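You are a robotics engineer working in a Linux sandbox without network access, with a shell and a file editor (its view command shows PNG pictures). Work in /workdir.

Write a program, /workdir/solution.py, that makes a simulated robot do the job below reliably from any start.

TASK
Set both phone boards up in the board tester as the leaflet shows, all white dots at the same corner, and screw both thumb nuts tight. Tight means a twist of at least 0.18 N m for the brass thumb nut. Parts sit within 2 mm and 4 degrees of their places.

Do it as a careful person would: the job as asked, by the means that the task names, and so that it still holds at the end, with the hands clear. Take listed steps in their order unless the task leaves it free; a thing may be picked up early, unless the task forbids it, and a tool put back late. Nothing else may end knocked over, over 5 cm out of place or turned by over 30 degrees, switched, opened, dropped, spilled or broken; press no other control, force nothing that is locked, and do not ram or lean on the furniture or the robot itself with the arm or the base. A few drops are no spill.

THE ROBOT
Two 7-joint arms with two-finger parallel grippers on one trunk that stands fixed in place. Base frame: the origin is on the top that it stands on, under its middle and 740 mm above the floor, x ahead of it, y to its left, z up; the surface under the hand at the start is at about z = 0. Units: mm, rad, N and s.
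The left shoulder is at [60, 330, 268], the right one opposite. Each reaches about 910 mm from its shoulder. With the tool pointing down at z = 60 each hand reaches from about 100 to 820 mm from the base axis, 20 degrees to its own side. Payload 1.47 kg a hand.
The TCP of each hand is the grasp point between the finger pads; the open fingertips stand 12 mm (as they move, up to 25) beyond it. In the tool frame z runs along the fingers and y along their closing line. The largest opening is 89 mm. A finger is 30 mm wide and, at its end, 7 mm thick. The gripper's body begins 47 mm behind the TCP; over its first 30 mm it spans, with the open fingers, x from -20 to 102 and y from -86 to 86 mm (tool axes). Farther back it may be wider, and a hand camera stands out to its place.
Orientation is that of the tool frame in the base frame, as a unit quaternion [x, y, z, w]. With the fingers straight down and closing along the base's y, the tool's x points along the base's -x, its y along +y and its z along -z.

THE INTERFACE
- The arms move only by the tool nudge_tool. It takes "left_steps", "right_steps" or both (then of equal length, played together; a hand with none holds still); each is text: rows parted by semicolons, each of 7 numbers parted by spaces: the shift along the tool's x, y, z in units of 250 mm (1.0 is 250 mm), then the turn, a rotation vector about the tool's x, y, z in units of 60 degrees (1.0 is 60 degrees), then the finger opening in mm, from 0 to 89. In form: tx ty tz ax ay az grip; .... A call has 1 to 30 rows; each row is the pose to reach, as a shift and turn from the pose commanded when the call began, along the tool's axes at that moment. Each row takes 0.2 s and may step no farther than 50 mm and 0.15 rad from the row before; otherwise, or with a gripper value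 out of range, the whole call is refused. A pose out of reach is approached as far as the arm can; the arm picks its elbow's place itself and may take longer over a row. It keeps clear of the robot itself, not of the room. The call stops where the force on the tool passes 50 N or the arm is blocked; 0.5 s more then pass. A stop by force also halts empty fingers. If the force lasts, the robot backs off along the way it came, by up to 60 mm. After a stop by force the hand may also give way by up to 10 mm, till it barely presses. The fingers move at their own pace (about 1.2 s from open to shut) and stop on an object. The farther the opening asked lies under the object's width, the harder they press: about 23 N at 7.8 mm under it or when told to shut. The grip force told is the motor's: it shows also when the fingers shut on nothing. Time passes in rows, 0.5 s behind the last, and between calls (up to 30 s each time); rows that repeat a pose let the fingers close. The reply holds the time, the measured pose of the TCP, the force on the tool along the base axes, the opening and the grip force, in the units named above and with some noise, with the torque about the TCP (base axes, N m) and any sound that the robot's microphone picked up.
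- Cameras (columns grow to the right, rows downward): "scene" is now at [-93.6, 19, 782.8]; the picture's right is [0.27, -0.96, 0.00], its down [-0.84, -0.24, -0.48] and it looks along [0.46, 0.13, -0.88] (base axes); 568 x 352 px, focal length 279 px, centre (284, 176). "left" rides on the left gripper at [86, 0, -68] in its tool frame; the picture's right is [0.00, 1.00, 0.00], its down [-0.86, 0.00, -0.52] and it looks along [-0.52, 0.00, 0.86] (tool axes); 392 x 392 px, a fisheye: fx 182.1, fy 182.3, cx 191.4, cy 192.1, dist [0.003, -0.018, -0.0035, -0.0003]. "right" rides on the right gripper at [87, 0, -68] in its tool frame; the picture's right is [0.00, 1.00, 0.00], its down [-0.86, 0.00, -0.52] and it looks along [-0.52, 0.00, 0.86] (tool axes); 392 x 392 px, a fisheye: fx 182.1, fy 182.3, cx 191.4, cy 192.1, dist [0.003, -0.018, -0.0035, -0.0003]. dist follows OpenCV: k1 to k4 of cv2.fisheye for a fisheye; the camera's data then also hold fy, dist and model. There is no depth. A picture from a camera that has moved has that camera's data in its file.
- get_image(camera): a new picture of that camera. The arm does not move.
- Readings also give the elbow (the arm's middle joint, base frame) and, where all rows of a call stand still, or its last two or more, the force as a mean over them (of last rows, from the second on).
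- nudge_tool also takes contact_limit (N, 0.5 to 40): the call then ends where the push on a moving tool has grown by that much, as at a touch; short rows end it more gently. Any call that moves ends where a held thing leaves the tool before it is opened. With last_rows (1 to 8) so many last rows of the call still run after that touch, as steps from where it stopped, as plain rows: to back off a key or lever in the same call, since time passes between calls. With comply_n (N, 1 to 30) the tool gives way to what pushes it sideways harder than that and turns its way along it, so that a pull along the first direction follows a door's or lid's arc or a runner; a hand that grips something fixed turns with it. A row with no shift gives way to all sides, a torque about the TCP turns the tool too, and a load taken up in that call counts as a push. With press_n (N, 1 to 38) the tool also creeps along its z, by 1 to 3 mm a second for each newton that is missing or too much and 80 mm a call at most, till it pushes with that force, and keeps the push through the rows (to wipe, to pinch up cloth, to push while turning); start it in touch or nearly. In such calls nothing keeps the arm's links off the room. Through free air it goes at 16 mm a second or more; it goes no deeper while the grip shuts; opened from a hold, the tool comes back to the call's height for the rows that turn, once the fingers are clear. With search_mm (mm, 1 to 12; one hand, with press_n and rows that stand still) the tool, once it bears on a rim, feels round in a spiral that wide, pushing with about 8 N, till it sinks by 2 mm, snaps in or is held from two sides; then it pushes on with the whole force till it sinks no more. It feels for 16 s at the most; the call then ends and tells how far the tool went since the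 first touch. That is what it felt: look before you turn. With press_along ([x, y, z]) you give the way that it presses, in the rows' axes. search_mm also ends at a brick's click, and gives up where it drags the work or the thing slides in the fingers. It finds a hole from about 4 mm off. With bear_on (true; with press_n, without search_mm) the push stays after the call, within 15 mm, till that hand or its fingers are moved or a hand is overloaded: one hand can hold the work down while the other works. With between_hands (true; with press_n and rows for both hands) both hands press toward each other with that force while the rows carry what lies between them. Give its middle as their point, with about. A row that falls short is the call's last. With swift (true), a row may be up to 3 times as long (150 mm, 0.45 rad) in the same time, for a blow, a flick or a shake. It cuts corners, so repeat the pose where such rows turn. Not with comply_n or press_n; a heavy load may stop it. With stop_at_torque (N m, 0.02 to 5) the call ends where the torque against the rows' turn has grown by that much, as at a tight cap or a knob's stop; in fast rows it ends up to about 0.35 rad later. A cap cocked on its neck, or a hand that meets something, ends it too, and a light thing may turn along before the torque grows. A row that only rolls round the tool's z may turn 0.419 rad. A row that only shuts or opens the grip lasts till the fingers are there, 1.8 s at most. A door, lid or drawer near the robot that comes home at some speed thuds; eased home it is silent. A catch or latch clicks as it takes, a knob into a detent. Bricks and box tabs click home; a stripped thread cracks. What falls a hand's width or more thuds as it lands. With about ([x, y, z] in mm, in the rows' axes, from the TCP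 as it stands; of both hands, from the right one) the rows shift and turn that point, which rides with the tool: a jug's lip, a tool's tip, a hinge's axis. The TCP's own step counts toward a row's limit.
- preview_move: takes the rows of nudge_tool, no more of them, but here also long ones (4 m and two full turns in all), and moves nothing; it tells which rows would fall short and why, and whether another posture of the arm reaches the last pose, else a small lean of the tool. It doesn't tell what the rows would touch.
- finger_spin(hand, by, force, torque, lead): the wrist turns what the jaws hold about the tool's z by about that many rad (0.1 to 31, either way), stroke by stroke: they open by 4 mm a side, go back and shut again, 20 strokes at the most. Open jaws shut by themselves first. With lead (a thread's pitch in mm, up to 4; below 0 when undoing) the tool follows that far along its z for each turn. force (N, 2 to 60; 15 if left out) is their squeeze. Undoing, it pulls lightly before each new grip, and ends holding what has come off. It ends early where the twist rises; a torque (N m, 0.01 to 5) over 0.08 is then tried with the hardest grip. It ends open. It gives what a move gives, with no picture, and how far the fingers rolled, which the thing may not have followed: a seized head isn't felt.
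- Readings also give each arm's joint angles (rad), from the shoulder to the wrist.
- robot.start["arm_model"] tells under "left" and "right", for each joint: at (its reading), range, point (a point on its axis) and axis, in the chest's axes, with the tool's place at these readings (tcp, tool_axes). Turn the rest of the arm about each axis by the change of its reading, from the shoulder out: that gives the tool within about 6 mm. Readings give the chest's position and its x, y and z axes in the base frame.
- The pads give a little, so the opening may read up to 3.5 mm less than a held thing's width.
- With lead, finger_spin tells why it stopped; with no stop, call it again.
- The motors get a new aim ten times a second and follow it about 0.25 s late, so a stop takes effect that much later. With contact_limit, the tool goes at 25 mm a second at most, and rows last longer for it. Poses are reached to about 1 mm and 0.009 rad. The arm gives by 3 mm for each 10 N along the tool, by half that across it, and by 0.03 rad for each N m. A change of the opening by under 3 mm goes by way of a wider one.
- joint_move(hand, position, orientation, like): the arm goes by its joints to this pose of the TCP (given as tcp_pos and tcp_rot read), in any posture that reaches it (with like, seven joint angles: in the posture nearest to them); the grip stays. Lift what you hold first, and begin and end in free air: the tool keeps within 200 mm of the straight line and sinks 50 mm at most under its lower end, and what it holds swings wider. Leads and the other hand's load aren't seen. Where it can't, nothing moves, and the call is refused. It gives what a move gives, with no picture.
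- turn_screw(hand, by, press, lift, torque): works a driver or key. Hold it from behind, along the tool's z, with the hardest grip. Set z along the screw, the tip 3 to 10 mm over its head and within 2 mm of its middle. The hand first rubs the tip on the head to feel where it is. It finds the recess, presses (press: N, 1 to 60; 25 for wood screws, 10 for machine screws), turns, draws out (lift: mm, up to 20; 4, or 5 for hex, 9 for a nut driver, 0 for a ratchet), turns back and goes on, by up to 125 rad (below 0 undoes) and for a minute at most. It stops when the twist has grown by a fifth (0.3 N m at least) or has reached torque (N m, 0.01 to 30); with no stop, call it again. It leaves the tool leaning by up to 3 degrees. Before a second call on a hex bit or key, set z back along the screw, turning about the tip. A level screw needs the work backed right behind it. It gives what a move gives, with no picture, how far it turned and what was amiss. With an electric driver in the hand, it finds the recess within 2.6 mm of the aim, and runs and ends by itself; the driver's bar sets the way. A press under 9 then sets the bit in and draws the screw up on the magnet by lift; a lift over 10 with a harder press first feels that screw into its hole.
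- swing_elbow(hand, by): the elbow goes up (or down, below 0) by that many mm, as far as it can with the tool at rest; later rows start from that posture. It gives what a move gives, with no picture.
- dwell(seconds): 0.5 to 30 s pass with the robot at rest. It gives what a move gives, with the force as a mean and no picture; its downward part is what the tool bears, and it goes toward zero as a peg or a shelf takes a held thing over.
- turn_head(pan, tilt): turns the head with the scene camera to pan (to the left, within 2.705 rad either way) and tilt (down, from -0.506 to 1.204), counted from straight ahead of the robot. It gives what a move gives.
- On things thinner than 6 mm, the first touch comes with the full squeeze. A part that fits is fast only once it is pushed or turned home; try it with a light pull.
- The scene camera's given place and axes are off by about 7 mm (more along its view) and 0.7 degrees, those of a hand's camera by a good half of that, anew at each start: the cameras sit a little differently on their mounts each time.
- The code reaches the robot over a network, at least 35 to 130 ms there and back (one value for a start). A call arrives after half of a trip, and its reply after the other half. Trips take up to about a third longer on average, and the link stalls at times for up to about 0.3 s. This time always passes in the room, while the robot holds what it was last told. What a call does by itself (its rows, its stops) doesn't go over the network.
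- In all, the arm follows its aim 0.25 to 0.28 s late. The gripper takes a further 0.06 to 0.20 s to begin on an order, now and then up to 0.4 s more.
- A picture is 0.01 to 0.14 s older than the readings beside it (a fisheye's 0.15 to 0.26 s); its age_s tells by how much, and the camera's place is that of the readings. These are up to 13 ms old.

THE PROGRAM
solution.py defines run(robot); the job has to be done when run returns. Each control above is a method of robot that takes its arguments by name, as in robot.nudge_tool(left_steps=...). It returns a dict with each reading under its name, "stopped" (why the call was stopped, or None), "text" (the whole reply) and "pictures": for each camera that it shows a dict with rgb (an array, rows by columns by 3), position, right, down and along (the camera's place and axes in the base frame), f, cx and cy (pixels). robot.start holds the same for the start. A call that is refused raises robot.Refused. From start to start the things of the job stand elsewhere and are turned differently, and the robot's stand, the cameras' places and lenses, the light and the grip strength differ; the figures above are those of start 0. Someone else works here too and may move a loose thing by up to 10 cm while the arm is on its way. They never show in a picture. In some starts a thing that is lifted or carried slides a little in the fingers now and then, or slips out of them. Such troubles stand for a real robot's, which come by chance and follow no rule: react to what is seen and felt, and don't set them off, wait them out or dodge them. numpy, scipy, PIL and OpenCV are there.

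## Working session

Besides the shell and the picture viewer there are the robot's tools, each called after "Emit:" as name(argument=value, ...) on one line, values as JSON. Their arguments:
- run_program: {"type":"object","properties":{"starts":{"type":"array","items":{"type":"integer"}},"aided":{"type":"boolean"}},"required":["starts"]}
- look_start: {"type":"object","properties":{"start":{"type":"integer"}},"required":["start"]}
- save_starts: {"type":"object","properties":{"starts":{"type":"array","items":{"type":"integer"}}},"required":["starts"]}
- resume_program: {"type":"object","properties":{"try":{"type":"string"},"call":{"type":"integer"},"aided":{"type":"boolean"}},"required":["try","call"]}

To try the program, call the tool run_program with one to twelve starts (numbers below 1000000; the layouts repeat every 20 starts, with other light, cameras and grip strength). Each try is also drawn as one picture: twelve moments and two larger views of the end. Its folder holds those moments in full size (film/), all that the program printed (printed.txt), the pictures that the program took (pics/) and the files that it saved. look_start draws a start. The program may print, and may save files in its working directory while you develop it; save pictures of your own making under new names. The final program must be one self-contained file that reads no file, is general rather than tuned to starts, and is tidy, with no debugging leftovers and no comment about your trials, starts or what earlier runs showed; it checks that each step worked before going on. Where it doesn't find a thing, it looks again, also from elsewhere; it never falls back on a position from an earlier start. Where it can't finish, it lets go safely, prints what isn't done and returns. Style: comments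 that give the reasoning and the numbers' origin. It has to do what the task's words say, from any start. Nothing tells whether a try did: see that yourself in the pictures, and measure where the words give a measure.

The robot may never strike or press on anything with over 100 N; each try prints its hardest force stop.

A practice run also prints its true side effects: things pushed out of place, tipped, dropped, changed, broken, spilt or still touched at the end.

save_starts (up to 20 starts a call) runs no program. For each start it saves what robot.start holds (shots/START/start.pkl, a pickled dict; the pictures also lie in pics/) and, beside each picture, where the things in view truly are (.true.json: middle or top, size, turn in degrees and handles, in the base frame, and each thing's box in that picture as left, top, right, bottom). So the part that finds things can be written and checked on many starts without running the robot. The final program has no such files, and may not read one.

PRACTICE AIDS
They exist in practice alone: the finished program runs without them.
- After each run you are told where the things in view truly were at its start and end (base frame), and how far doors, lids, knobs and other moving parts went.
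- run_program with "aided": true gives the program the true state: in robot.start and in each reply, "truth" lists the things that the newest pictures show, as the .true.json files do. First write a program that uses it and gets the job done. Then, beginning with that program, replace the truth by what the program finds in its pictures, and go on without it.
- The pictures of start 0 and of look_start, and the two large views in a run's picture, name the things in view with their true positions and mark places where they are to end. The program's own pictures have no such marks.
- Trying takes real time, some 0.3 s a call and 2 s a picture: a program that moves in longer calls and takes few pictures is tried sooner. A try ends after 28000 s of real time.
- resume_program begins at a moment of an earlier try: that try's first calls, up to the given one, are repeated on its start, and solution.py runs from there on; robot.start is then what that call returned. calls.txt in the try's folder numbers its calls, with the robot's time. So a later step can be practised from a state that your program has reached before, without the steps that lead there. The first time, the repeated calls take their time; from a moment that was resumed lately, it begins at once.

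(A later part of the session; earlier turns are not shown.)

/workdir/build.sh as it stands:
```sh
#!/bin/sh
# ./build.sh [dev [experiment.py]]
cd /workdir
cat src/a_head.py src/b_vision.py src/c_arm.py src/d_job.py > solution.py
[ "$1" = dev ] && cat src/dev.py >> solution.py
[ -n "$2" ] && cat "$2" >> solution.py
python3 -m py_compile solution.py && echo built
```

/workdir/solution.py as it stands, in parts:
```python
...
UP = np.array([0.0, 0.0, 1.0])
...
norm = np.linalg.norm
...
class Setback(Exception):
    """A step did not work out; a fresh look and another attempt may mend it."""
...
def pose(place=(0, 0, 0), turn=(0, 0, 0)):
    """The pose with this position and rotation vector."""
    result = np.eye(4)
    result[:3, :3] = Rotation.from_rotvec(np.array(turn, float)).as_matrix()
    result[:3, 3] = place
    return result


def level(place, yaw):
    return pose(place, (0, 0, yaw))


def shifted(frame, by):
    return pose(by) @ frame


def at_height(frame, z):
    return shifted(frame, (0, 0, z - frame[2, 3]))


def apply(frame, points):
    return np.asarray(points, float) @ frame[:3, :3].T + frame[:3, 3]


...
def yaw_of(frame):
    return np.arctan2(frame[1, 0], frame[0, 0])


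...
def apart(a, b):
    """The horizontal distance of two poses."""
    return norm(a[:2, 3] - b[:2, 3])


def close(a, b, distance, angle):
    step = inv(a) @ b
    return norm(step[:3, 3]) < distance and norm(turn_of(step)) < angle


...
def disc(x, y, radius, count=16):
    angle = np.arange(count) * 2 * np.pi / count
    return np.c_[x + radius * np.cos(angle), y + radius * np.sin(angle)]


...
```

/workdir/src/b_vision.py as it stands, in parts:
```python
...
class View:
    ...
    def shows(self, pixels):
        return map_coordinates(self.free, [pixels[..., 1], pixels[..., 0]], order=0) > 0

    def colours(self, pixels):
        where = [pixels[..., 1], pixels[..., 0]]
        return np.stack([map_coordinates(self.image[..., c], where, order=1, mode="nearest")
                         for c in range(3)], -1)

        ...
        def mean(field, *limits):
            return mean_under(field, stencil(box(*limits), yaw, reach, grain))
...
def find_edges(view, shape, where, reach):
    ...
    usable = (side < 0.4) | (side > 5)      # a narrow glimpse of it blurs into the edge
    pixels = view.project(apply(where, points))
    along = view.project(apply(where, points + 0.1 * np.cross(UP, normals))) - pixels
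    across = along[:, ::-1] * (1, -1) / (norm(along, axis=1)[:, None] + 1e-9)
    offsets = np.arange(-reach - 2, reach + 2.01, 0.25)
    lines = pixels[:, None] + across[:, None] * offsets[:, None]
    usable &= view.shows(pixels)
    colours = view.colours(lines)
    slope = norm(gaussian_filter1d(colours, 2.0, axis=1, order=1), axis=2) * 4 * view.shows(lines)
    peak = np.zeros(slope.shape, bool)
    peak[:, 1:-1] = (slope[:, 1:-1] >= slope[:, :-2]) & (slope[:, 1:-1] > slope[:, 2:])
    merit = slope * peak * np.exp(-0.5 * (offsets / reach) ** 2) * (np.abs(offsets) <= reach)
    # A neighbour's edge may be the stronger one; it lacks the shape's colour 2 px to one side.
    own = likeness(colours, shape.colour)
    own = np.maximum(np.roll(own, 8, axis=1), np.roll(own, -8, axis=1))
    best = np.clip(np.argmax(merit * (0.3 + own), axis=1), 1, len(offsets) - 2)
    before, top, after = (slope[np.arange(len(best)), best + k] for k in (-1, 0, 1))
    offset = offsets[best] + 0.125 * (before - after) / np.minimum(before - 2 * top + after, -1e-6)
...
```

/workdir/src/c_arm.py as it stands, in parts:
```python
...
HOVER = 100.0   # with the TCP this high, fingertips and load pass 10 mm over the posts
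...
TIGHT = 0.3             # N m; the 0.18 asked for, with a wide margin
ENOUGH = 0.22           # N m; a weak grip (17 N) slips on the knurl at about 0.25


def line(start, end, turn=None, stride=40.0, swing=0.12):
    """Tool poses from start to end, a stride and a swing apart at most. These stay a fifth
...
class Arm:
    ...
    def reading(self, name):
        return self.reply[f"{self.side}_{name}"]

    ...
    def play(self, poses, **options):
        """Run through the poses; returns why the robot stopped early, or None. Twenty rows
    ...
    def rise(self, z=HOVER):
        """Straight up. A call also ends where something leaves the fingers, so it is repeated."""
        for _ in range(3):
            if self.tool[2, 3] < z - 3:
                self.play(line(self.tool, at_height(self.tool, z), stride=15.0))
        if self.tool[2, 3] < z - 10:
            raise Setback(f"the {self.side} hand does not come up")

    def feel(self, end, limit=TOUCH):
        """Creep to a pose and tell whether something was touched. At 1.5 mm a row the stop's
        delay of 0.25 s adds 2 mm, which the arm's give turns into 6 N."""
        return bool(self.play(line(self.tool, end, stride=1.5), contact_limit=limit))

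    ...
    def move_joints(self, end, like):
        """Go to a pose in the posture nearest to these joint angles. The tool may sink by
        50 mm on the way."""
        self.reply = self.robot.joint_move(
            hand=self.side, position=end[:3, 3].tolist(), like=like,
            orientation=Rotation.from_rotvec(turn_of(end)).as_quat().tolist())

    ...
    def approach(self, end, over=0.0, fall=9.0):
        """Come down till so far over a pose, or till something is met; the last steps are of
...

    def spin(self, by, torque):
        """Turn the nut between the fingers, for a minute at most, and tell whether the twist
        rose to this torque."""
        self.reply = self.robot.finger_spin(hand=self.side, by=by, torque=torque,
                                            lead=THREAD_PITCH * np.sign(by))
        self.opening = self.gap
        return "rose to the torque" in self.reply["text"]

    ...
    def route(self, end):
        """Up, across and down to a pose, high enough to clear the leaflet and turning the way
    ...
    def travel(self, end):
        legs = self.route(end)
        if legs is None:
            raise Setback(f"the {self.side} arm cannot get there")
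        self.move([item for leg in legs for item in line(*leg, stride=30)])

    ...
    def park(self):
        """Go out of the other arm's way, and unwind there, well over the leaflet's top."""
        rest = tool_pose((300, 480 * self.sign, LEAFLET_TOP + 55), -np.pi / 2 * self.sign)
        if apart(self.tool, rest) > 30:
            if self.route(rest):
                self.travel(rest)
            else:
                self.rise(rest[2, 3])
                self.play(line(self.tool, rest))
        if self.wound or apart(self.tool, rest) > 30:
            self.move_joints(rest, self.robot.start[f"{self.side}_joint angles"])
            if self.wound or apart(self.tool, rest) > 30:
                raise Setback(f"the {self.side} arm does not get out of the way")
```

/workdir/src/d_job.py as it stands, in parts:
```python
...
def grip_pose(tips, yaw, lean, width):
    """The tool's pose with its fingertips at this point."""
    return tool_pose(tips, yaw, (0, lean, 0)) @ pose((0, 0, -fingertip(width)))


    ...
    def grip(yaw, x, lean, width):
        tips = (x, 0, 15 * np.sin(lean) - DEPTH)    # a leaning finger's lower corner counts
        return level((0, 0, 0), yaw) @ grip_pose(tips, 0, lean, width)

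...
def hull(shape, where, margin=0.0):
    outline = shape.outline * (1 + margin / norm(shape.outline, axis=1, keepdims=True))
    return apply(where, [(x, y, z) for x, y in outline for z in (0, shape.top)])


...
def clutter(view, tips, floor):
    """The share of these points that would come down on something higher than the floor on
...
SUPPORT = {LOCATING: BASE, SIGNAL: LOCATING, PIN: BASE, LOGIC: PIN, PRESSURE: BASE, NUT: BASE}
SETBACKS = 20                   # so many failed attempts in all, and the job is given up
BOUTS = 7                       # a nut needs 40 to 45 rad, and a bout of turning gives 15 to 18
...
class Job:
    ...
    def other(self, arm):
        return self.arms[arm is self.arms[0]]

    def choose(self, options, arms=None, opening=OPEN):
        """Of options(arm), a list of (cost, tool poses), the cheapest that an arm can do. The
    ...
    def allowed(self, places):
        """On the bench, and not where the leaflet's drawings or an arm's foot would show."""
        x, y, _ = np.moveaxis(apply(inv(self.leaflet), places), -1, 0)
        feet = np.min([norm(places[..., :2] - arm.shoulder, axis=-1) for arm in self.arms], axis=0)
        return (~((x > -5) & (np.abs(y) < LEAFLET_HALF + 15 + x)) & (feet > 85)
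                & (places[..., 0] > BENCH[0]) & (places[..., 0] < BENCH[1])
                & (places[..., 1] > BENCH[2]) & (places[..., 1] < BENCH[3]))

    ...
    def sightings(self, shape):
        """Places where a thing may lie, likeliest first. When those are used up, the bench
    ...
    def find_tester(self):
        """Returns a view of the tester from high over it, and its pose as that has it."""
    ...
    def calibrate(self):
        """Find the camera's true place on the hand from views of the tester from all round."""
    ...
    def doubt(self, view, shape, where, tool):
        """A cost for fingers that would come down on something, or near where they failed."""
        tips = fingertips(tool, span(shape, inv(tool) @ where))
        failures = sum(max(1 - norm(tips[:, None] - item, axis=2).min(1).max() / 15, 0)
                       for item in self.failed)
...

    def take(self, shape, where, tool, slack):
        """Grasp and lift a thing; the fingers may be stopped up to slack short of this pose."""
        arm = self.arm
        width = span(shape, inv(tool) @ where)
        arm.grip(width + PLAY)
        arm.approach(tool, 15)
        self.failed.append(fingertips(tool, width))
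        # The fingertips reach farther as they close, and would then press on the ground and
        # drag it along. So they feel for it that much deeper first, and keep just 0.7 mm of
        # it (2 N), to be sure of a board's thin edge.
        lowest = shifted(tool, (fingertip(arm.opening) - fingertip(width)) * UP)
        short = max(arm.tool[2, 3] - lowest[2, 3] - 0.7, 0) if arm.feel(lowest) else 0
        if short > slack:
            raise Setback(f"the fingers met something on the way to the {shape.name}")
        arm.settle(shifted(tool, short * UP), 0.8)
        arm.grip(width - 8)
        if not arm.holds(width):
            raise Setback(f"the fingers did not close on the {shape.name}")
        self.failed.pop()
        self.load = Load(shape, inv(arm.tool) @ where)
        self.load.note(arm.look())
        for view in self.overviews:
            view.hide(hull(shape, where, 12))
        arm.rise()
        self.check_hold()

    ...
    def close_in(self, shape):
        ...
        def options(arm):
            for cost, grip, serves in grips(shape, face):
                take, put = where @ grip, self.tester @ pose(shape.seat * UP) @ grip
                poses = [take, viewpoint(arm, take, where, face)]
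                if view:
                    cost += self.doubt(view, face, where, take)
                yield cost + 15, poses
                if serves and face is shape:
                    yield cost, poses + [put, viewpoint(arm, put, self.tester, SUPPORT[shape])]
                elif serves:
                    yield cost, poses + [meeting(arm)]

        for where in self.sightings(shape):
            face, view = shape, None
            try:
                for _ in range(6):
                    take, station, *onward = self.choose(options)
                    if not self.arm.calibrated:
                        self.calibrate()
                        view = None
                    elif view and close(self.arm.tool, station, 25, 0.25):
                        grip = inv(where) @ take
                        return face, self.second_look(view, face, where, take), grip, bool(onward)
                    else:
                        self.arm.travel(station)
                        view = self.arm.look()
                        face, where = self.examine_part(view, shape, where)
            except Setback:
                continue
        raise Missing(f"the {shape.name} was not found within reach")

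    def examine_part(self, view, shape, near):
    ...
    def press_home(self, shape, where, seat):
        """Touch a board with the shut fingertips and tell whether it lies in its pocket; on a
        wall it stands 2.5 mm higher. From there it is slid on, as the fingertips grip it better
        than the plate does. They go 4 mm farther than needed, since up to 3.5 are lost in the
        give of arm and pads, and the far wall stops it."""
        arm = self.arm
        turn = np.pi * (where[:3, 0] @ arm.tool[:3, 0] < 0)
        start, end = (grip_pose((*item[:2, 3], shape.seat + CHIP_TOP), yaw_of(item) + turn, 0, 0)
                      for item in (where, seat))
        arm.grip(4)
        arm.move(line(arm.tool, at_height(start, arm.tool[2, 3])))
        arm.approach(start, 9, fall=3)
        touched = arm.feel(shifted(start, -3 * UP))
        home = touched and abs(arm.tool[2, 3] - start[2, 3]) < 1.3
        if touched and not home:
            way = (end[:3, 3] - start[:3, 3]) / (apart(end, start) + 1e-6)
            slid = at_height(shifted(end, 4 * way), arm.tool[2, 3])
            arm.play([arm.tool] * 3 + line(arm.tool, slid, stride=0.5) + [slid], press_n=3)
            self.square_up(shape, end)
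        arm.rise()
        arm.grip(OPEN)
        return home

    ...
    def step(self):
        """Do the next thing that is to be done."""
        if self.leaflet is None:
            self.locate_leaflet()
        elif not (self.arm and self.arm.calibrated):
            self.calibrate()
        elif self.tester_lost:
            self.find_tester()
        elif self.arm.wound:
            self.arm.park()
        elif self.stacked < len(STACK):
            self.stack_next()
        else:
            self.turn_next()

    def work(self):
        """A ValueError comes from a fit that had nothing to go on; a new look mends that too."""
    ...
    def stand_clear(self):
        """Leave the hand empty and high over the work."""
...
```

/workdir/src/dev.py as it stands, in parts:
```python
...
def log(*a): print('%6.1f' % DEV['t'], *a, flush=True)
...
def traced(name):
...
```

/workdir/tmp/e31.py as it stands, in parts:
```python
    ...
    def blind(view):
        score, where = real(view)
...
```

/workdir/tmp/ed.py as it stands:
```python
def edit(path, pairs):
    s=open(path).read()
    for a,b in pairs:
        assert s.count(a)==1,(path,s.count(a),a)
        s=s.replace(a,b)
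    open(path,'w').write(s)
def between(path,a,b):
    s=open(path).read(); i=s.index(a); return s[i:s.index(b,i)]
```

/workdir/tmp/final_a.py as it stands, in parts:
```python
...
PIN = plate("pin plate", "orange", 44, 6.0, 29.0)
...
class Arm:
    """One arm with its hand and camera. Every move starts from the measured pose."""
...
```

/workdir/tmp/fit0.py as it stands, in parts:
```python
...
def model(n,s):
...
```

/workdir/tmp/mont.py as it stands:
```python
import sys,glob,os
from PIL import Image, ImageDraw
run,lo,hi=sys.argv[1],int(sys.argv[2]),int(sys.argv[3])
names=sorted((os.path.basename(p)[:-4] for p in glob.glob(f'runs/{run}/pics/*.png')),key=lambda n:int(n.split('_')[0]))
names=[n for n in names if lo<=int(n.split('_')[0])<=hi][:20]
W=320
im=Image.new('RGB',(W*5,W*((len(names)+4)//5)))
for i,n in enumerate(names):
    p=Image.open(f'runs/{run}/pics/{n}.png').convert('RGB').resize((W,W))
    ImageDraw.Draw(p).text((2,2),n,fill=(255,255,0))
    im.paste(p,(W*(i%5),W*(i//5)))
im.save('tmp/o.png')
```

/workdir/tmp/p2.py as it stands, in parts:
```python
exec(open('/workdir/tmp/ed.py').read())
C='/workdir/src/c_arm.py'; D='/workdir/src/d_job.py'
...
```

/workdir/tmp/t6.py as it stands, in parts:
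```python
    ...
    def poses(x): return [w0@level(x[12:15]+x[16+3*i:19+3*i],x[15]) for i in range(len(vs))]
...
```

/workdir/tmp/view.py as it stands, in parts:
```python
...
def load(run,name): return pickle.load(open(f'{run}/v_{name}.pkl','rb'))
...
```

View /workdir/tmp/o.png

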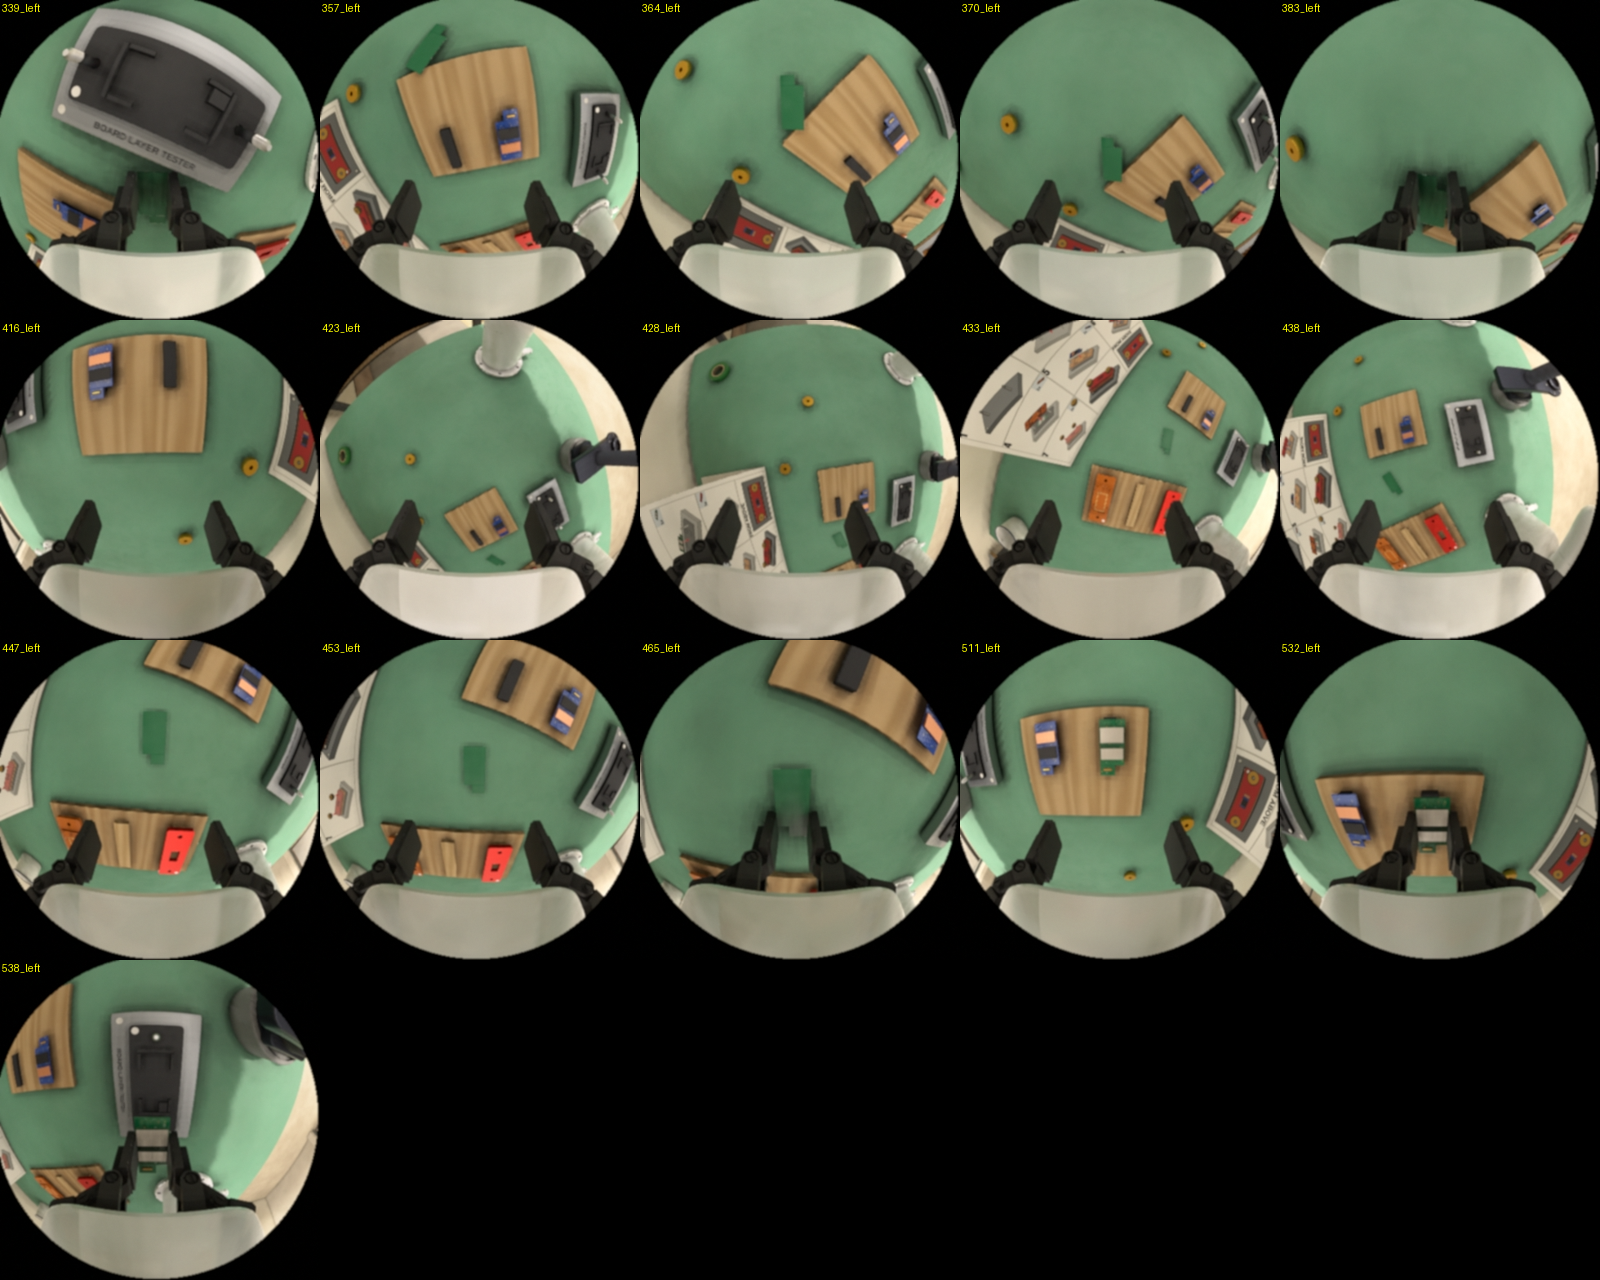

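```bash
cd /workdir; awk '{c[$4]++; if ($4!=prev){ if(prev!="") printf "%s x%d [%s..] ", prev, n, first; n=0; first=$1} n++; prev=$4} END{print prev, n}' runs/033_start119/calls.txt | tr '[' '\n' | tail -90 | tr '\n' '['; python3 tmp/mont.py 033_start119 230 2000
```

```text
288..] nudge_tool x1 [292..] preview_move x1 [293..] nudge_tool x5 [294..] preview_move x5 [299..] nudge_tool x2 [304..] get_image x1 [306..] preview_move x4 [307..] nudge_tool x1 [311..] preview_move x1 [312..] nudge_tool x6 [313..] preview_move x5 [319..] nudge_tool x2 [324..] get_image x1 [326..] preview_move x33 [327..] nudge_tool x3 [360..] get_image x1 [363..] preview_move x15 [364..] nudge_tool x2 [379..] get_image x1 [381..] preview_move x11 [382..] nudge_tool x1 [393..] preview_move x1 [394..] nudge_tool x5 [395..] preview_move x9 [400..] nudge_tool x2 [409..] get_image x1 [411..] preview_move x19 [412..] nudge_tool x1 [431..] preview_move x1 [432..] nudge_tool x6 [433..] preview_move x5 [439..] nudge_tool x3 [444..] get_image x1 [447..] preview_move x32 [448..] nudge_tool x1 [480..] preview_move x1 [481..] nudge_tool x8 [482..] preview_move x2 [490..] nudge_tool x1 [492..] joint_move x1 [493..] preview_move x251 [494..] nudge_tool x2 [745..] get_image x1 [747..] preview_move x2 [748..] nudge_tool x2 [750..] get_image x1 [752..] preview_move x2 [753..] nudge_tool x2 [755..] get_image x1 [757..] preview_move x171 [758..] nudge_tool x2 [929..] get_image x1 [931..] preview_move x9 [932..] nudge_tool x2 [941..] get_image x1 [943..] preview_move x118 [944..] nudge_tool x2 [1062..] preview_move x161 [1064..] nudge_tool x2 [1225..] get_image x1 [1227..] preview_move x2 [1228..] nudge_tool x2 [1230..] get_image x1 [1232..] preview_move x173 [1233..] nudge_tool x2 [1406..] get_image x1 [1408..] preview_move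 x9 [1409..] nudge_tool x2 [1418..] get_image x1 [1420..] preview_move x116 [1421..] nudge_tool x2 [1537..] preview_move x159 [1539..] nudge_tool x2 [1698..] get_image x1 [1700..] preview_move x2 [1701..] nudge_tool x2 [1703..] get_image x1 [1705..] preview_move x166 [1706..] nudge_tool x3 [1872..] get_image x1 [1875..] preview_move x10 [1876..] nudge_tool x3 [1886..] get_image x1 [1889..] swing_elbow x1 [1890..] preview_move x41 [1891..] swing_elbow x1 [1932..] preview_move x40 [1933..] swing_elbow x1 [1973..] preview_move x43 [1974..] nudge_tool 3[
```

View /workdir/tmp/o.png

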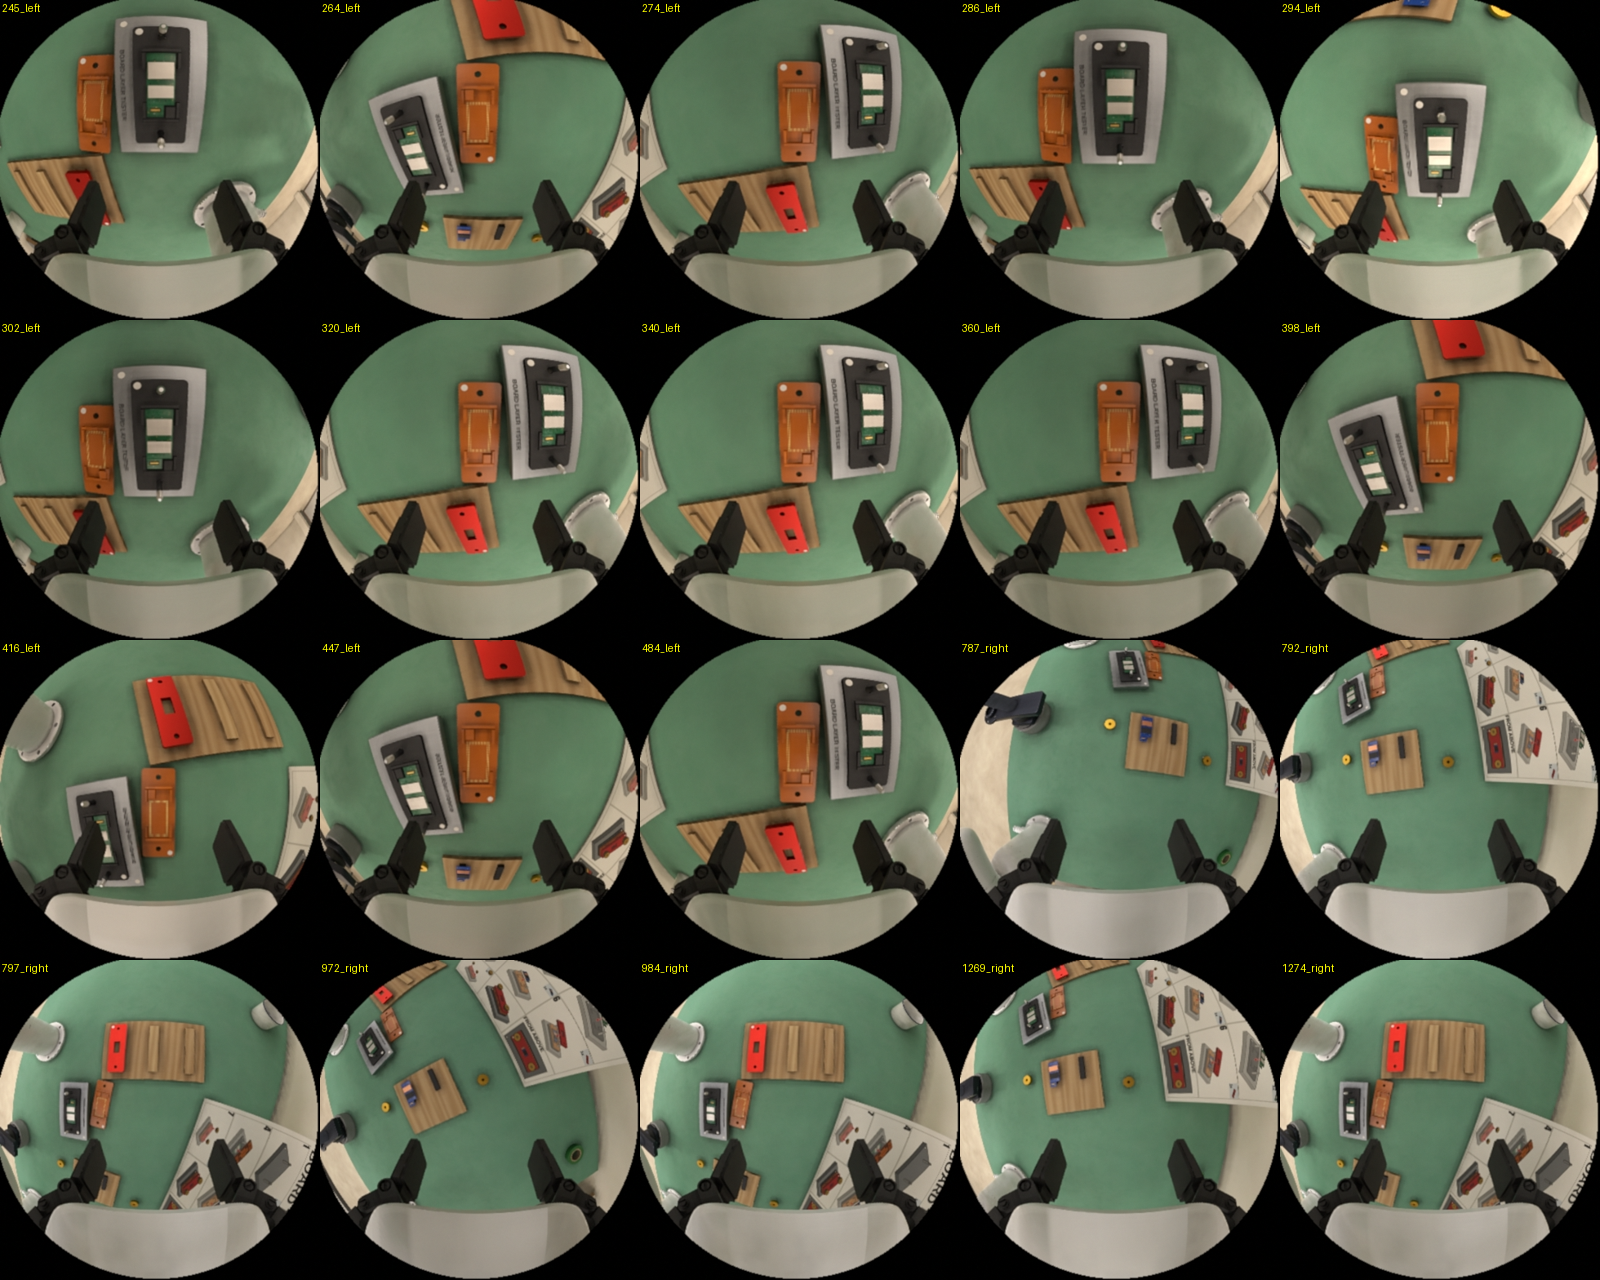

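```bash
cd /workdir; cp -r src tmp/src_a; cat > tmp/fix1.py <<'EOF'
exec(open('/workdir/tmp/ed.py').read())
edit('src/b_vision.py', [(
"""    slope = norm(gaussian_filter1d(colours, 2.0, axis=1, order=1), axis=2) * 4 * view.shows(lines)
""",
"""    if shape.colour == "bare green":
        # It is as bright as the shaded mat and differs only in hue, by a tenth in the shares.
        slope = gaussian_filter1d(900 * colours / (colours.sum(2, keepdims=True) + 1e-3), 4.0, 1, 1)
    else:
        slope = gaussian_filter1d(colours, 2.0, 1, 1)
    slope = norm(slope, axis=2) * 4 * view.shows(lines)
""".replace("        slope = gaussian_filter1d(900 * colours / (colours.sum(2, keepdims=True) + 1e-3), 4.0, 1, 1)\n",
"        shares = colours / (colours.sum(2, keepdims=True) + 1e-3)\n        slope = gaussian_filter1d(900 * shares, 4.0, axis=1, order=1)\n").replace("(colours, 2.0, 1, 1)","(colours, 2.0, axis=1, order=1)"))])

edit('src/c_arm.py', [
("""ENOUGH = 0.22           # N m; a weak grip (17 N) slips on the knurl at about 0.25
""",
"""ENOUGH = 0.22           # N m; a weak grip (17 N) slips on the knurl at about 0.25
# Either arm's joint angles at its parking place with the elbow straight up, by the arm's model.
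AT_REST = [-0.56, -0.68, 0.0, 2.36, 0.0, 1.45, -2.13]
"""),
("""    def spin(self, by, torque):""",
"""    def drag(self, end, stride, force):
        \"\"\"Slide what lies under the fingertips along: they grip it better than the ground does.\"\"\"
        end = at_height(end, self.tool[2, 3])
        self.play([self.tool] * 3 + line(self.tool, end, stride=stride) + [end], press_n=force)

    def spin(self, by, torque):"""),
(between('src/c_arm.py', "        if apart(self.tool, rest) > 30:\n            if self.route", "                raise Setback(f\"the {self.side} arm does not get out"),
"""        if self.wound or apart(self.tool, rest) > 30:
            if self.route(rest):
                self.travel(rest)
            else:
                self.rise(rest[2, 3])
                self.play(line(self.tool, rest))
            contorted = np.abs(np.subtract(self.reading("joint angles"), AT_REST)).max() > 1.3
            if contorted or apart(self.tool, rest) > 30:
                self.move_joints(rest, AT_REST)
            if self.wound or apart(self.tool, rest) > 30:
"""),
])

edit('src/d_job.py', [
("SETBACKS = 20                   # so many", "SETBACKS = 30                   # so many"),
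("""    def take(self, shape, where, tool, slack):
        \"\"\"Grasp and lift a thing; the fingers may be stopped up to slack short of this pose.\"\"\"
        arm = self.arm
""",
"""    def slide_clear(self, shape, where):
        \"\"\"Drag a thing out from beside whatever leaves the fingers no room, to where most
        bare ground lies round it. The fingertips stand 6 mm inside its long sides.\"\"\"
        arm, corners = self.arm, hull(shape, where)
        floor, middle, top = corners[:, 2].min(), corners.mean(0), corners[:, 2].max()
        lying, half = level((*middle[:2], floor), yaw_of(where)), shape.outline.max(0)
        patch = np.array([(x, y, 0) for x in np.linspace(-1, 1, 13) * (half[0] + 5)
                          for y in np.linspace(-1, 1, 9) * (half[1] + 15)])
        opening = max(shape.width - 26, 4)

        def options(_):
            for step in np.c_[np.vstack([disc(0, 0, 25), disc(0, 0, 40)]), np.zeros(32)]:
                points = np.vstack([patch + step / 2, patch + step])
                points = apply(lying, points[(np.abs(points[:, :2]) > half + 3).any(1)])
                cost = len(points) * (clutter(self.close_ups[0], points, floor)
                                      + np.mean(~self.allowed(points)))
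                for yaw in (0, np.pi):
                    tool = lying @ grip_pose((top - floor) * UP, yaw, 0, opening)
                    yield cost, [tool, shifted(tool, lying[:3, :3] @ step)]

        start, end = self.choose(options, [arm])
        arm.grip(opening)
        arm.travel(at_height(start, max(HOVER - 10, start[2, 3] + 20)))
        arm.approach(start, 9, fall=3)
        if arm.feel(shifted(start, (middle[2] - top - 3) * UP)):
            arm.drag(end, stride=3.0, force=4)

    def take(self, shape, where, tool, slack):
        \"\"\"Grasp and lift a thing; the fingers may be stopped up to slack short of this pose.
        One that has dropped and has twice been missed is slid to another place instead.\"\"\"
        arm = self.arm
        elsewhere = [tips for tips in self.failed
                     if norm((tips.mean(0) - where[:3, 3])[:2]) > shape.length / 2 + 5]
        if len(self.failed) >= len(elsewhere) + 2 and hull(shape, where)[:, 2].min() < 14:
            self.failed = elsewhere
            self.slide_clear(shape, where)
            raise Setback(f"the {shape.name} had to be slid clear")
"""),
("""                if view:
                    cost += self.doubt(view, face, where, take)
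""",
"""                cost += 10 * sum(close(poses[1], item, 60, 0.6) for item in blind)
                if view:
                    cost += self.doubt(view, face, where, take)
"""),
("""        for where in self.sightings(shape):
            face, view = shape, None
""",
"""        blind = []      # where the hand was when it did not show: glare may hide it from one side
        for where in self.sightings(shape):
            face, view = shape, None
"""),
("""                        face, where = self.examine_part(view, shape, where)
            except Setback:
                continue
""",
"""                        face, where = self.examine_part(view, shape, where)
            except Setback:
                blind.append(self.arm.tool)
"""),
("""        wall it stands 2.5 mm higher. From there it is slid on, as the fingertips grip it better
        than the plate does. They go 4 mm farther than needed, since up to 3.5 are lost in the
        give of arm and pads, and the far wall stops it.\"\"\"""",
"""        wall it stands 2.5 mm higher. From there it is dragged on, 4 mm farther than needed,
        since up to 3.5 are lost in the give of arm and pads, and the far wall stops it.\"\"\""""),
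("""            slid = at_height(shifted(end, 4 * way), arm.tool[2, 3])
            arm.play([arm.tool] * 3 + line(arm.tool, slid, stride=0.5) + [slid], press_n=3)
""",
"""            arm.drag(shifted(end, 4 * way), stride=0.5, force=3)
"""),
("""        elif not (self.arm and self.arm.calibrated):
            self.calibrate()
        elif self.tester_lost:
            self.find_tester()
        elif self.arm.wound:
            self.arm.park()
""",
"""        elif not any(arm.calibrated for arm in self.arms):
            self.calibrate()
        elif self.arm.wound:
            self.arm.park()
        elif not self.arm.calibrated:   # it has only helped out
            self.arm.park()
            self.arm = self.other(self.arm)
        elif self.tester_lost:
            self.find_tester()
"""),
])
EOF
python3 tmp/fix1.py && ./build.sh && awk 'length>100' solution.py
```

```text
built
```

```bash
cd /workdir; cat >> src/dev.py <<'EOF'
traced('slide_clear')
_drag = Arm.drag
def drag(self, end, **k):
    s = self.tool; _drag(self, end, **k); log('#%d' % self.robot.calls, '  drag', k, 'went', self.tool[:3, 3] - s[:3, 3], 'F', self.reading('wrist_force'), self.reply['stopped'])
Arm.drag = drag
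_park = Arm.park
def park(self):
    c = self.robot.calls; _park(self)
    if self.robot.calls > c: log('PARKED', self.side, self.reading('joint angles'))
Arm.park = park
EOF
cat > tmp/e34.py <<'EOF'

def experiment(robot):
    now = robot.start
    robot.start = pickle.load(open('/workdir/shots/119/start.pkl', 'rb'))
    job = Job(robot)
    for arm in job.arms: arm.reply = now
    job.stacked, job.shaken = 2, True
    job.last_seen[PIN.name] = level((300, 206, 0), 0)
    step = Job.step
    def short(self):
        if self.stacked == 3:
            self.turns = []
        else:
            step(self)
    Job.step = short
    try:
        job.work()
    finally:
        job.stand_clear()
EOF
./build.sh dev tmp/e34.py
```

```text
built
```

Emit:
resume_program(try="033_start119", call=207, aided=true)

```text
start 119: the program ran to its end; ended at 411 s after 239 calls; force stops 0; side effects: none; picture: runs/038_start119/film.png
truly, at the start (base frame, mm): tester base middle [231.0, 166.0, 29.0], turned 104.0 degrees; locating plate middle [378.0, 378.0, 22.0], turned -72.0 degrees; signal board middle [368.0, -15.0, 19.0], turned -88.0 degrees; pin plate middle [459.0, 404.0, 22.0], turned -72.0 degrees; logic board middle [296.0, -17.0, 19.0], turned -88.0 degrees; pressure plate middle [297.0, 352.0, 21.0], turned -72.0 degrees; brass thumb nut middle [211.0, -17.0, 8.0], turned 64.0 degrees; brass thumb nut middle [472.0, -57.0, 8.0], turned -155.0 degrees; board rest middle [333.0, -44.0, 9.0], turned -88.0 degrees; board tester leaflet middle [645.0, 107.0, 133.0], turned -87.0 degrees; plate rest middle [378.0, 378.0, 9.0], turned -72.0 degrees; insulating tape middle [660.0, -350.0, 10.0], turned -90.0 degrees; enamel mug middle [650.0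, 650.0, 40.0], turned 60.0 degrees
truly, at the end (base frame, mm): tester base middle [231.0, 166.0, 29.0], turned 104.0 degrees; locating plate middle [231.0, 167.0, 25.0], turned 104.0 degrees; pin plate middle [230.0, 166.0, 34.0], turned 104.0 degrees; logic board middle [296.0, -17.0, 19.0], turned -88.0 degrees; pressure plate middle [297.0, 352.0, 21.0], turned -72.0 degrees; brass thumb nut middle [211.0, -17.0, 8.0], turned 64.0 degrees; brass thumb nut middle [472.0, -57.0, 8.0], turned -155.0 degrees; plate rest middle [378.0, 378.0, 9.0], turned -72.0 degrees; board rest middle [333.0, -44.0, 9.0], turned -88.0 degrees; board tester leaflet middle [645.0, 107.0, 133.0], turned -87.0 degrees
                                                                                                  .                                                                                                                                                                                                                                                                                                                                                                                                               .                                                                                                                                                                                                                                                                                                                                                                                                               .                                                                                                                                                                                                                                                                                                                                                                                                               .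                                                                                                                                                                                                                                                                                                                                                                                                               .                                                                                                                                                                                                                                                                                                                                                                                                               .                                                                                                                                                                                                                                                                                                                                                                                                               .
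```

```bash
cd /workdir; grep -E "SETBACK|>>|<<|drag|measure pin|PARKED|joint_move|END|Trace|Error|TOUCH" runs/038_start119/printed.txt | cut -c1-190 | head -70
```

```text
   0.0 >> calibrate
   0.0 >> survey -0.8
 279.1 #63 joint_move {'hand': 'left', 'position': [300.0, 480.0, 320.0], 'like': [-0.56, -0.68, 0.0, 2.36, 0.0, 1.45, -2.13], 'orientation': [0.7071067811865476, -0.7071067811865475, -4.329
 279.1 PARKED left [-0.602, -0.672, 0.033, 2.36, 0.016, 1.457, -2.149]
 284.0    measure pin plate [300.00 207.04 0.52] yaw 95.84 tilt 0.0 q 0.99 n 81 TRUE [300.0, 206.0] yaw 96.0 tilt 0 z [0.0, 9.0] 
 289.1    measure pin plate [300.57 206.37 0.77] yaw 95.75 tilt 0.0 q 1.00 n 114 TRUE [300.0, 206.0] yaw 96.0 tilt 0 z [0.0, 9.0] 
 289.1 >> second_look  pin plate  
 299.1 >> second_look  signal board  
 301.5 >> sits signal board
 304.0 >> press_home signal board  
 312.2 #111   feel from [ 0.65  0.46 11.66] TOUCH miss [-0.05 -0.54  3.26] rot [ 0.16  0.02 -0.23] z 53.8 F [-0.8, 0.5, -0.2] gap 2.9
 315.5 << press_home True
 315.5 << sits True
 318.4    measure pin plate [300.56 206.48 0.54] yaw 95.79 tilt 0.0 q 0.99 n 113 TRUE [300.0, 206.0] yaw 96.0 tilt 0 z [0.0, 9.0] 
 318.4 >> second_look  pin plate  
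 318.4 >> take pin plate   9.0
 327.3 #133   feel from [-0.33  0.15 17.9 ] TOUCH miss [ 0.17  0.25 17.9 ] rot [0.07 0.25 0.21] z 34.2 F [1.9, 1.3, 1.2] gap 53.8
 327.3 SETBACK the fingers met something on the way to the pin plate
 327.3 >> recover
 333.4    measure pin plate [300.60 206.42 0.91] yaw 95.72 tilt 0.0 q 0.99 n 113 TRUE [300.0, 206.0] yaw 96.0 tilt 0 z [0.0, 9.0] 
 333.4 >> second_look  pin plate  
 333.4 >> take pin plate   9.0
 340.5 #153   feel from [ 0.22  0.13 26.1 ] TOUCH miss [ 0.22  0.43 26.2 ] rot [ 0.08 -0.08  0.11] z 42.5 F [-0.4, 0.2, 0.5] gap 53.4
 340.5 SETBACK the fingers met something on the way to the pin plate
 340.5 >> recover
 346.6    measure pin plate [300.57 206.42 0.63] yaw 95.78 tilt 0.0 q 1.00 n 114 TRUE [300.0, 206.0] yaw 96.0 tilt 0 z [0.0, 9.0] 
 346.6 >> second_look  pin plate  
 346.6 >> take pin plate   9.0
 346.6 >> slide_clear pin plate 
 356.6 #177   feel from [ 0.04 -0.47 15.3 ] TOUCH miss [ 0.14 -0.07  5.7 ] rot [-0.01  0.16  0.06] z 31.2 F [-0.2, -0.3, 2.0] gap 18.4
 360.7 #178   drag {'stride': 3.0, 'force': 4} went [ 37.9 -12.1   0.1] F [-0.8, -0.6, 4.8] None
 360.7 SETBACK the pin plate had to be slid clear
 360.7 >> recover
 368.5    measure pin plate [337.40 194.11 0.84] yaw 95.62 tilt 0.0 q 1.00 n 114 TRUE [337.0, 194.0] yaw 96.0 tilt 0 z [0.0, 9.0] 
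 371.3    measure pin plate [338.05 194.39 0.54] yaw 95.62 tilt 0.0 q 1.00 n 114 TRUE [337.0, 194.0] yaw 96.0 tilt 0 z [0.0, 9.0] 
 371.3 >> second_look  pin plate  
 371.3 >> take pin plate   9.0
 382.2 #208   feel from [ 0.17  0.14 16.3 ] TOUCH miss [ 0.57 -0.26  5.9 ] rot [ 0.01 -0.16 -0.11] z 22.2 F [0.8, 0.4, 1.3] gap 54.5
 401.7 #227   feel from [ 0.    0.   33.95] TOUCH miss [ 0.1  -0.1   2.95] rot [ 0.  0. -0.] z 53.1 F [0.2, 0.9, 0.6] gap 44.0
 405.4 >> sits pin plate
 407.8 << sits True
 407.8 >> recover
 411.4 END real 250 s, calls 239, looks 21
```

```bash
cd /workdir; head -60 runs/038_start119/printed.txt | cut -c1-260
```

```text
   0.0 >> calibrate
   0.0    spot tester base ['0.24 [544.   4.]', '0.24 [211. 208.]', '0.22 [529. 247.]', '0.10 [295. 355.]']
   0.0    spot tester base ['0.23 [523. 160.]', '0.20 [511. -38.]', '0.20 [241. 118.]', '0.16 [610. 424.]']
   0.0 >> survey -0.8
 229.9 #5 look 1 left [266.9 -93.5 261.6] yaw -119.2 lean [ 0.  20.1] j7 -101 elbow z 483 
 233.2 #10 look 2 left [441.3 -34.9 259.9] yaw -98.8 lean [ 0.1 19.7] j7 -97 elbow z 489 
 237.6 #15 look 3 left [414.3 317.7 259.5] yaw -59.4 lean [ 0.1 20. ] j7 -103 elbow z 496 WOUND
 241.1 #20 look 4 left [231.2 173.6 260.0] yaw -100.9 lean [-0.1 20.1] j7 -118 elbow z 388 WOUND
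 241.1    spot tester base ['0.25 [235. 136.]', '0.24 [ 145. -332.]', '0.11 [328. -26.]']
 241.1    spot tester base ['0.21 [523. 154.]', '0.21 [ 145. -311.]', '0.20 [ 586. -140.]', '0.20 [517.  -8.]']
 241.1    spot tester base ['0.82 [232. 160.]', '0.19 [526. 139.]', '0.18 [523.  -2.]', '0.16 [340. -71.]']
 241.1    spot tester base ['0.85 [229. 163.]', '0.21 [517. -38.]', '0.21 [ 589. -149.]', '0.20 [535. 133.]']
 243.8 #21 ELBOW [-175.8, 291.0, 447.8] [230.2, 173.6, 259.4] [3.051, 1.094, -2.831, 2.721, 0.623, 1.559, -1.742] None
 251.1 #27 look 5 left [192.5 155.0 199.8] yaw 58.2 lean [0.1 9.8] j7 50 elbow z 217 WOUND
 251.1    spot tester base ['0.87 [235. 171.]', '0.12 [139. 261.]']
 251.1    measure tester base [235.05 171.23 0.63] yaw 104.02 tilt 0.0 q 0.98 n 122 TRUE [231.0, 166.0] yaw 104.0 tilt 0 z [0.0, 58.0] 
 251.1    fit_edges tester base [235.04 171.15 0.00] yaw 103.99 tilt 0.0 q 0.99 n 123 TRUE [231.0, 166.0] yaw 104.0 tilt 0 z [0.0, 58.0] 
 252.5 #28 ELBOW [-215.5, 244.7, 328.4] [192.2, 154.0, 199.7] [2.981, 1.473, -2.265, 2.714, 0.731, 1.682, 1.164] None
 255.2 #33 look 6 left [200.7 160.6 100.5] yaw 61.0 lean [-0.2 10. ] j7 66 elbow z 267 
 256.3 #34 ELBOW [-221.6, 253.4, 316.7] [201.0, 159.3, 100.5] [3.053, 1.47, -1.925, 2.894, 1.044, 1.494, 1.215] None
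 256.3    preview: left hand would fall short: row 4, 5, 6 (row 4: the arm would meet the robot's body; short by 2.0 mm and 0.192 rad; another posture of the arm reaches the last pose)
 256.3    preview: left hand would fall short: row 4, 5 (row 4: joint 1, 2 at its end (1 is at the shoulder); short by 4.0 mm and 0.314 rad; another posture of the arm reaches the last pose)
 256.3    preview: left hand would fall short: row 4, 5, 6 (row 4: the arm would meet the robot's body; short by 8.0 mm and 0.454 rad; another posture of the arm reaches the last pose)
 256.3    preview: left hand would fall short: row 3, 4, 5, 6 (row 3: joint 1, 2 at its end (1 is at the shoulder); short by 3.0 mm and 0.279 rad; another posture of the arm reaches the last pose)
 256.3    preview: left hand would fall short: row 4, 5 (row 4: joint 1, 2 at its end (1 is at the shoulder); short by 7.0 mm and 0.401 rad; another posture of the arm reaches the last pose)
 256.3    preview: left hand would fall short: row 4, 5, 6, 7 (row 4: the arm would meet the robot's body; short by 6.0 mm and 0.314 rad; another posture of the arm reaches the last pose)
 256.3    preview: left hand would fall short: row 3, 4, 5 (row 3: joint 1, 2 at its end (1 is at the shoulder); short by 3.0 mm and 0.454 rad; another posture of the arm reaches the last pose)
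 256.3    preview: left hand would fall short: row 3, 4 (row 3: joint 1, 2 at its end (1 is at the shoulder); short by 8.0 mm and 0.209 rad; another posture of the arm reaches the last pose)
 256.3    preview: left hand would fall short: row 3, 4, 5, 6 (row 3: joint 1, 2 at its end (1 is at the shoulder); short by 5.0 mm and 0.332 rad; another posture of the arm reaches the last pose)
 256.3    preview: left hand would fall short: row 4, 5, 6, 7 (row 4: the arm would meet the robot's body; short by 8.0 mm and 0.401 rad; another posture of the arm reaches the last pose)
 256.3    preview: left hand would fall short: row 3, 4, 5 (row 3: joint 1, 2 at its end (1 is at the shoulder); short by 2.0 mm and 0.349 rad; another posture of the arm reaches the last pose)
 256.3    preview: left hand would fall short: row 3, 4 (row 3: joint 1, 2 at its end (1 is at the shoulder); short by 3.0 mm and 0.052 rad; another posture of the arm reaches the last pose)
 256.3    preview: left hand would fall short: row 3, 4, 5, 6, 7 (row 3: joint 1, 2 at its end (1 is at the shoulder); short by 3.0 mm and 0.244 rad; another posture of the arm reaches the last pose)
 264.8 #53 look 7 left [260.6 187.3 99.9] yaw -110.6 lean [-0.1 10.1] j7 -129 elbow z 420 
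 266.0 #54 ELBOW [-109.9, 267.9, 505.3] [259.5, 187.4, 99.6] [3.002, 0.775, -2.417, 2.953, 0.817, 0.997, -2.028] None
 269.1 #59 look 8 left [287.6 183.2 100.2] yaw -145.6 lean [0.1 9.9] j7 -153 elbow z 519 WOUND
 269.1    spot tester base ['0.87 [235.04 171.15]']
 269.1    best_fit tester base [235.05 171.23 0.63] yaw 104.02 tilt 0.0 q 0.98
 269.1    spot tester base ['0.83 [235.04 171.15]']
 269.1    best_fit tester base [235.21 170.54 1.65] yaw 104.09 tilt 0.0 q 0.99
 269.1    spot tester base ['0.88 [227.04 163.15]', '0.13 [133.04 255.15]']
 269.1    best_fit tester base [227.59 163.21 1.91] yaw 103.91 tilt 0.0 q 0.99
 269.1    spot tester base ['0.88 [225.04 165.15]']
 269.1    best_fit tester base [225.85 165.61 1.53] yaw 103.97 tilt 0.0 q 1.00
 269.1    fit_edges tester base [231.06 167.17 -0.00] yaw 103.72 tilt 0.0 q 0.99 n 489 TRUE [231.0, 166.0] yaw 104.0 tilt 0 z [0.0, 58.0] corr [-1.17 -1.09  0.17] [-0.25  0.26  0.36]
 279.1 #63 joint_move {'hand': 'left', 'position': [300.0, 480.0, 320.0], 'like': [-0.56, -0.68, 0.0, 2.36, 0.0, 1.45, -2.13], 'orientation': [0.7071067811865476, -0.7071067811865475, -4.329780281177466e-17, -1.6081226496766364e-16]} 
      t: 279.1 | left_tcp_pos: [299.7, 480.2, 319.9] | left_tcp_rot: [0.708, -0.707, -0.002, 0.001] | left_wrist_force: [0.3, 0.0, 0.6] | left_wrist_torque: [-0.03, -0.02, -0.06] | left_finger_gap: 88.5 | left_finger_force: 0.1 | left_joint angles: [-0.602, -0
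 279.1 PARKED left [-0.602, -0.672, 0.033, 2.36, 0.016, 1.457, -2.149]
 284.0 #71 look 9 left [337.1 205.4 100.2] yaw 179.9 lean [-0.  -0.2] j7 -164 elbow z 560 
 284.0    spot pin plate ['0.81 [300. 208.]', '0.14 [182. 126.]', '0.14 [182. 284.]', '0.12 [378. 320.]']
 284.0    measure pin plate [300.00 207.04 0.52] yaw 95.84 tilt 0.0 q 0.99 n 81 TRUE [300.0, 206.0] yaw 96.0 tilt 0 z [0.0, 9.0] 
 284.0    fit_edges pin plate [300.22 207.02 0.00] yaw 95.82 tilt 0.0 q 0.98 n 80 TRUE [300.0, 206.0] yaw 96.0 tilt 0 z [0.0, 9.0] 
 289.1 #79 look 10 left [297.4 243.1 100.2] yaw -84.3 lean [0.2 0. ] j7 -84 elbow z 527 
 289.1    spot pin plate ['0.62 [302.22 207.02]', '0.15 [376.22  89.02]', '0.13 [180.22 283.02]', '0.12 [372.22 323.02]']
 289.1    measure pin plate [300.57 206.37 0.77] yaw 95.75 tilt 0.0 q 1.00 n 114 TRUE [300.0, 206.0] yaw 96.0 tilt 0 z [0.0, 9.0] 
 289.1    fit_edges pin plate [300.55 206.46 0.00] yaw 95.75 tilt 0.0 q 1.00 n 114 TRUE [300.0, 206.0] yaw 96.0 tilt 0 z [0.0, 9.0] 
 289.1 >> second_look  pin plate  
 289.1    fit_edges pin plate [300.55 206.46 0.00] yaw 95.75 tilt 0.0 q 1.00 n 114 TRUE [300.0, 206.0] yaw 96.0 tilt 0 z [0.0, 9.0] 
 289.1    spot signal board ['0.19 [266. 104.]', '0.15 [262. 172.]']
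 289.1    spot signal board ['0.17 [206.  98.]', '0.12 [532. 216.]', '0.12 [536. 164.]', '0.10 [ 648. -352.]']
```

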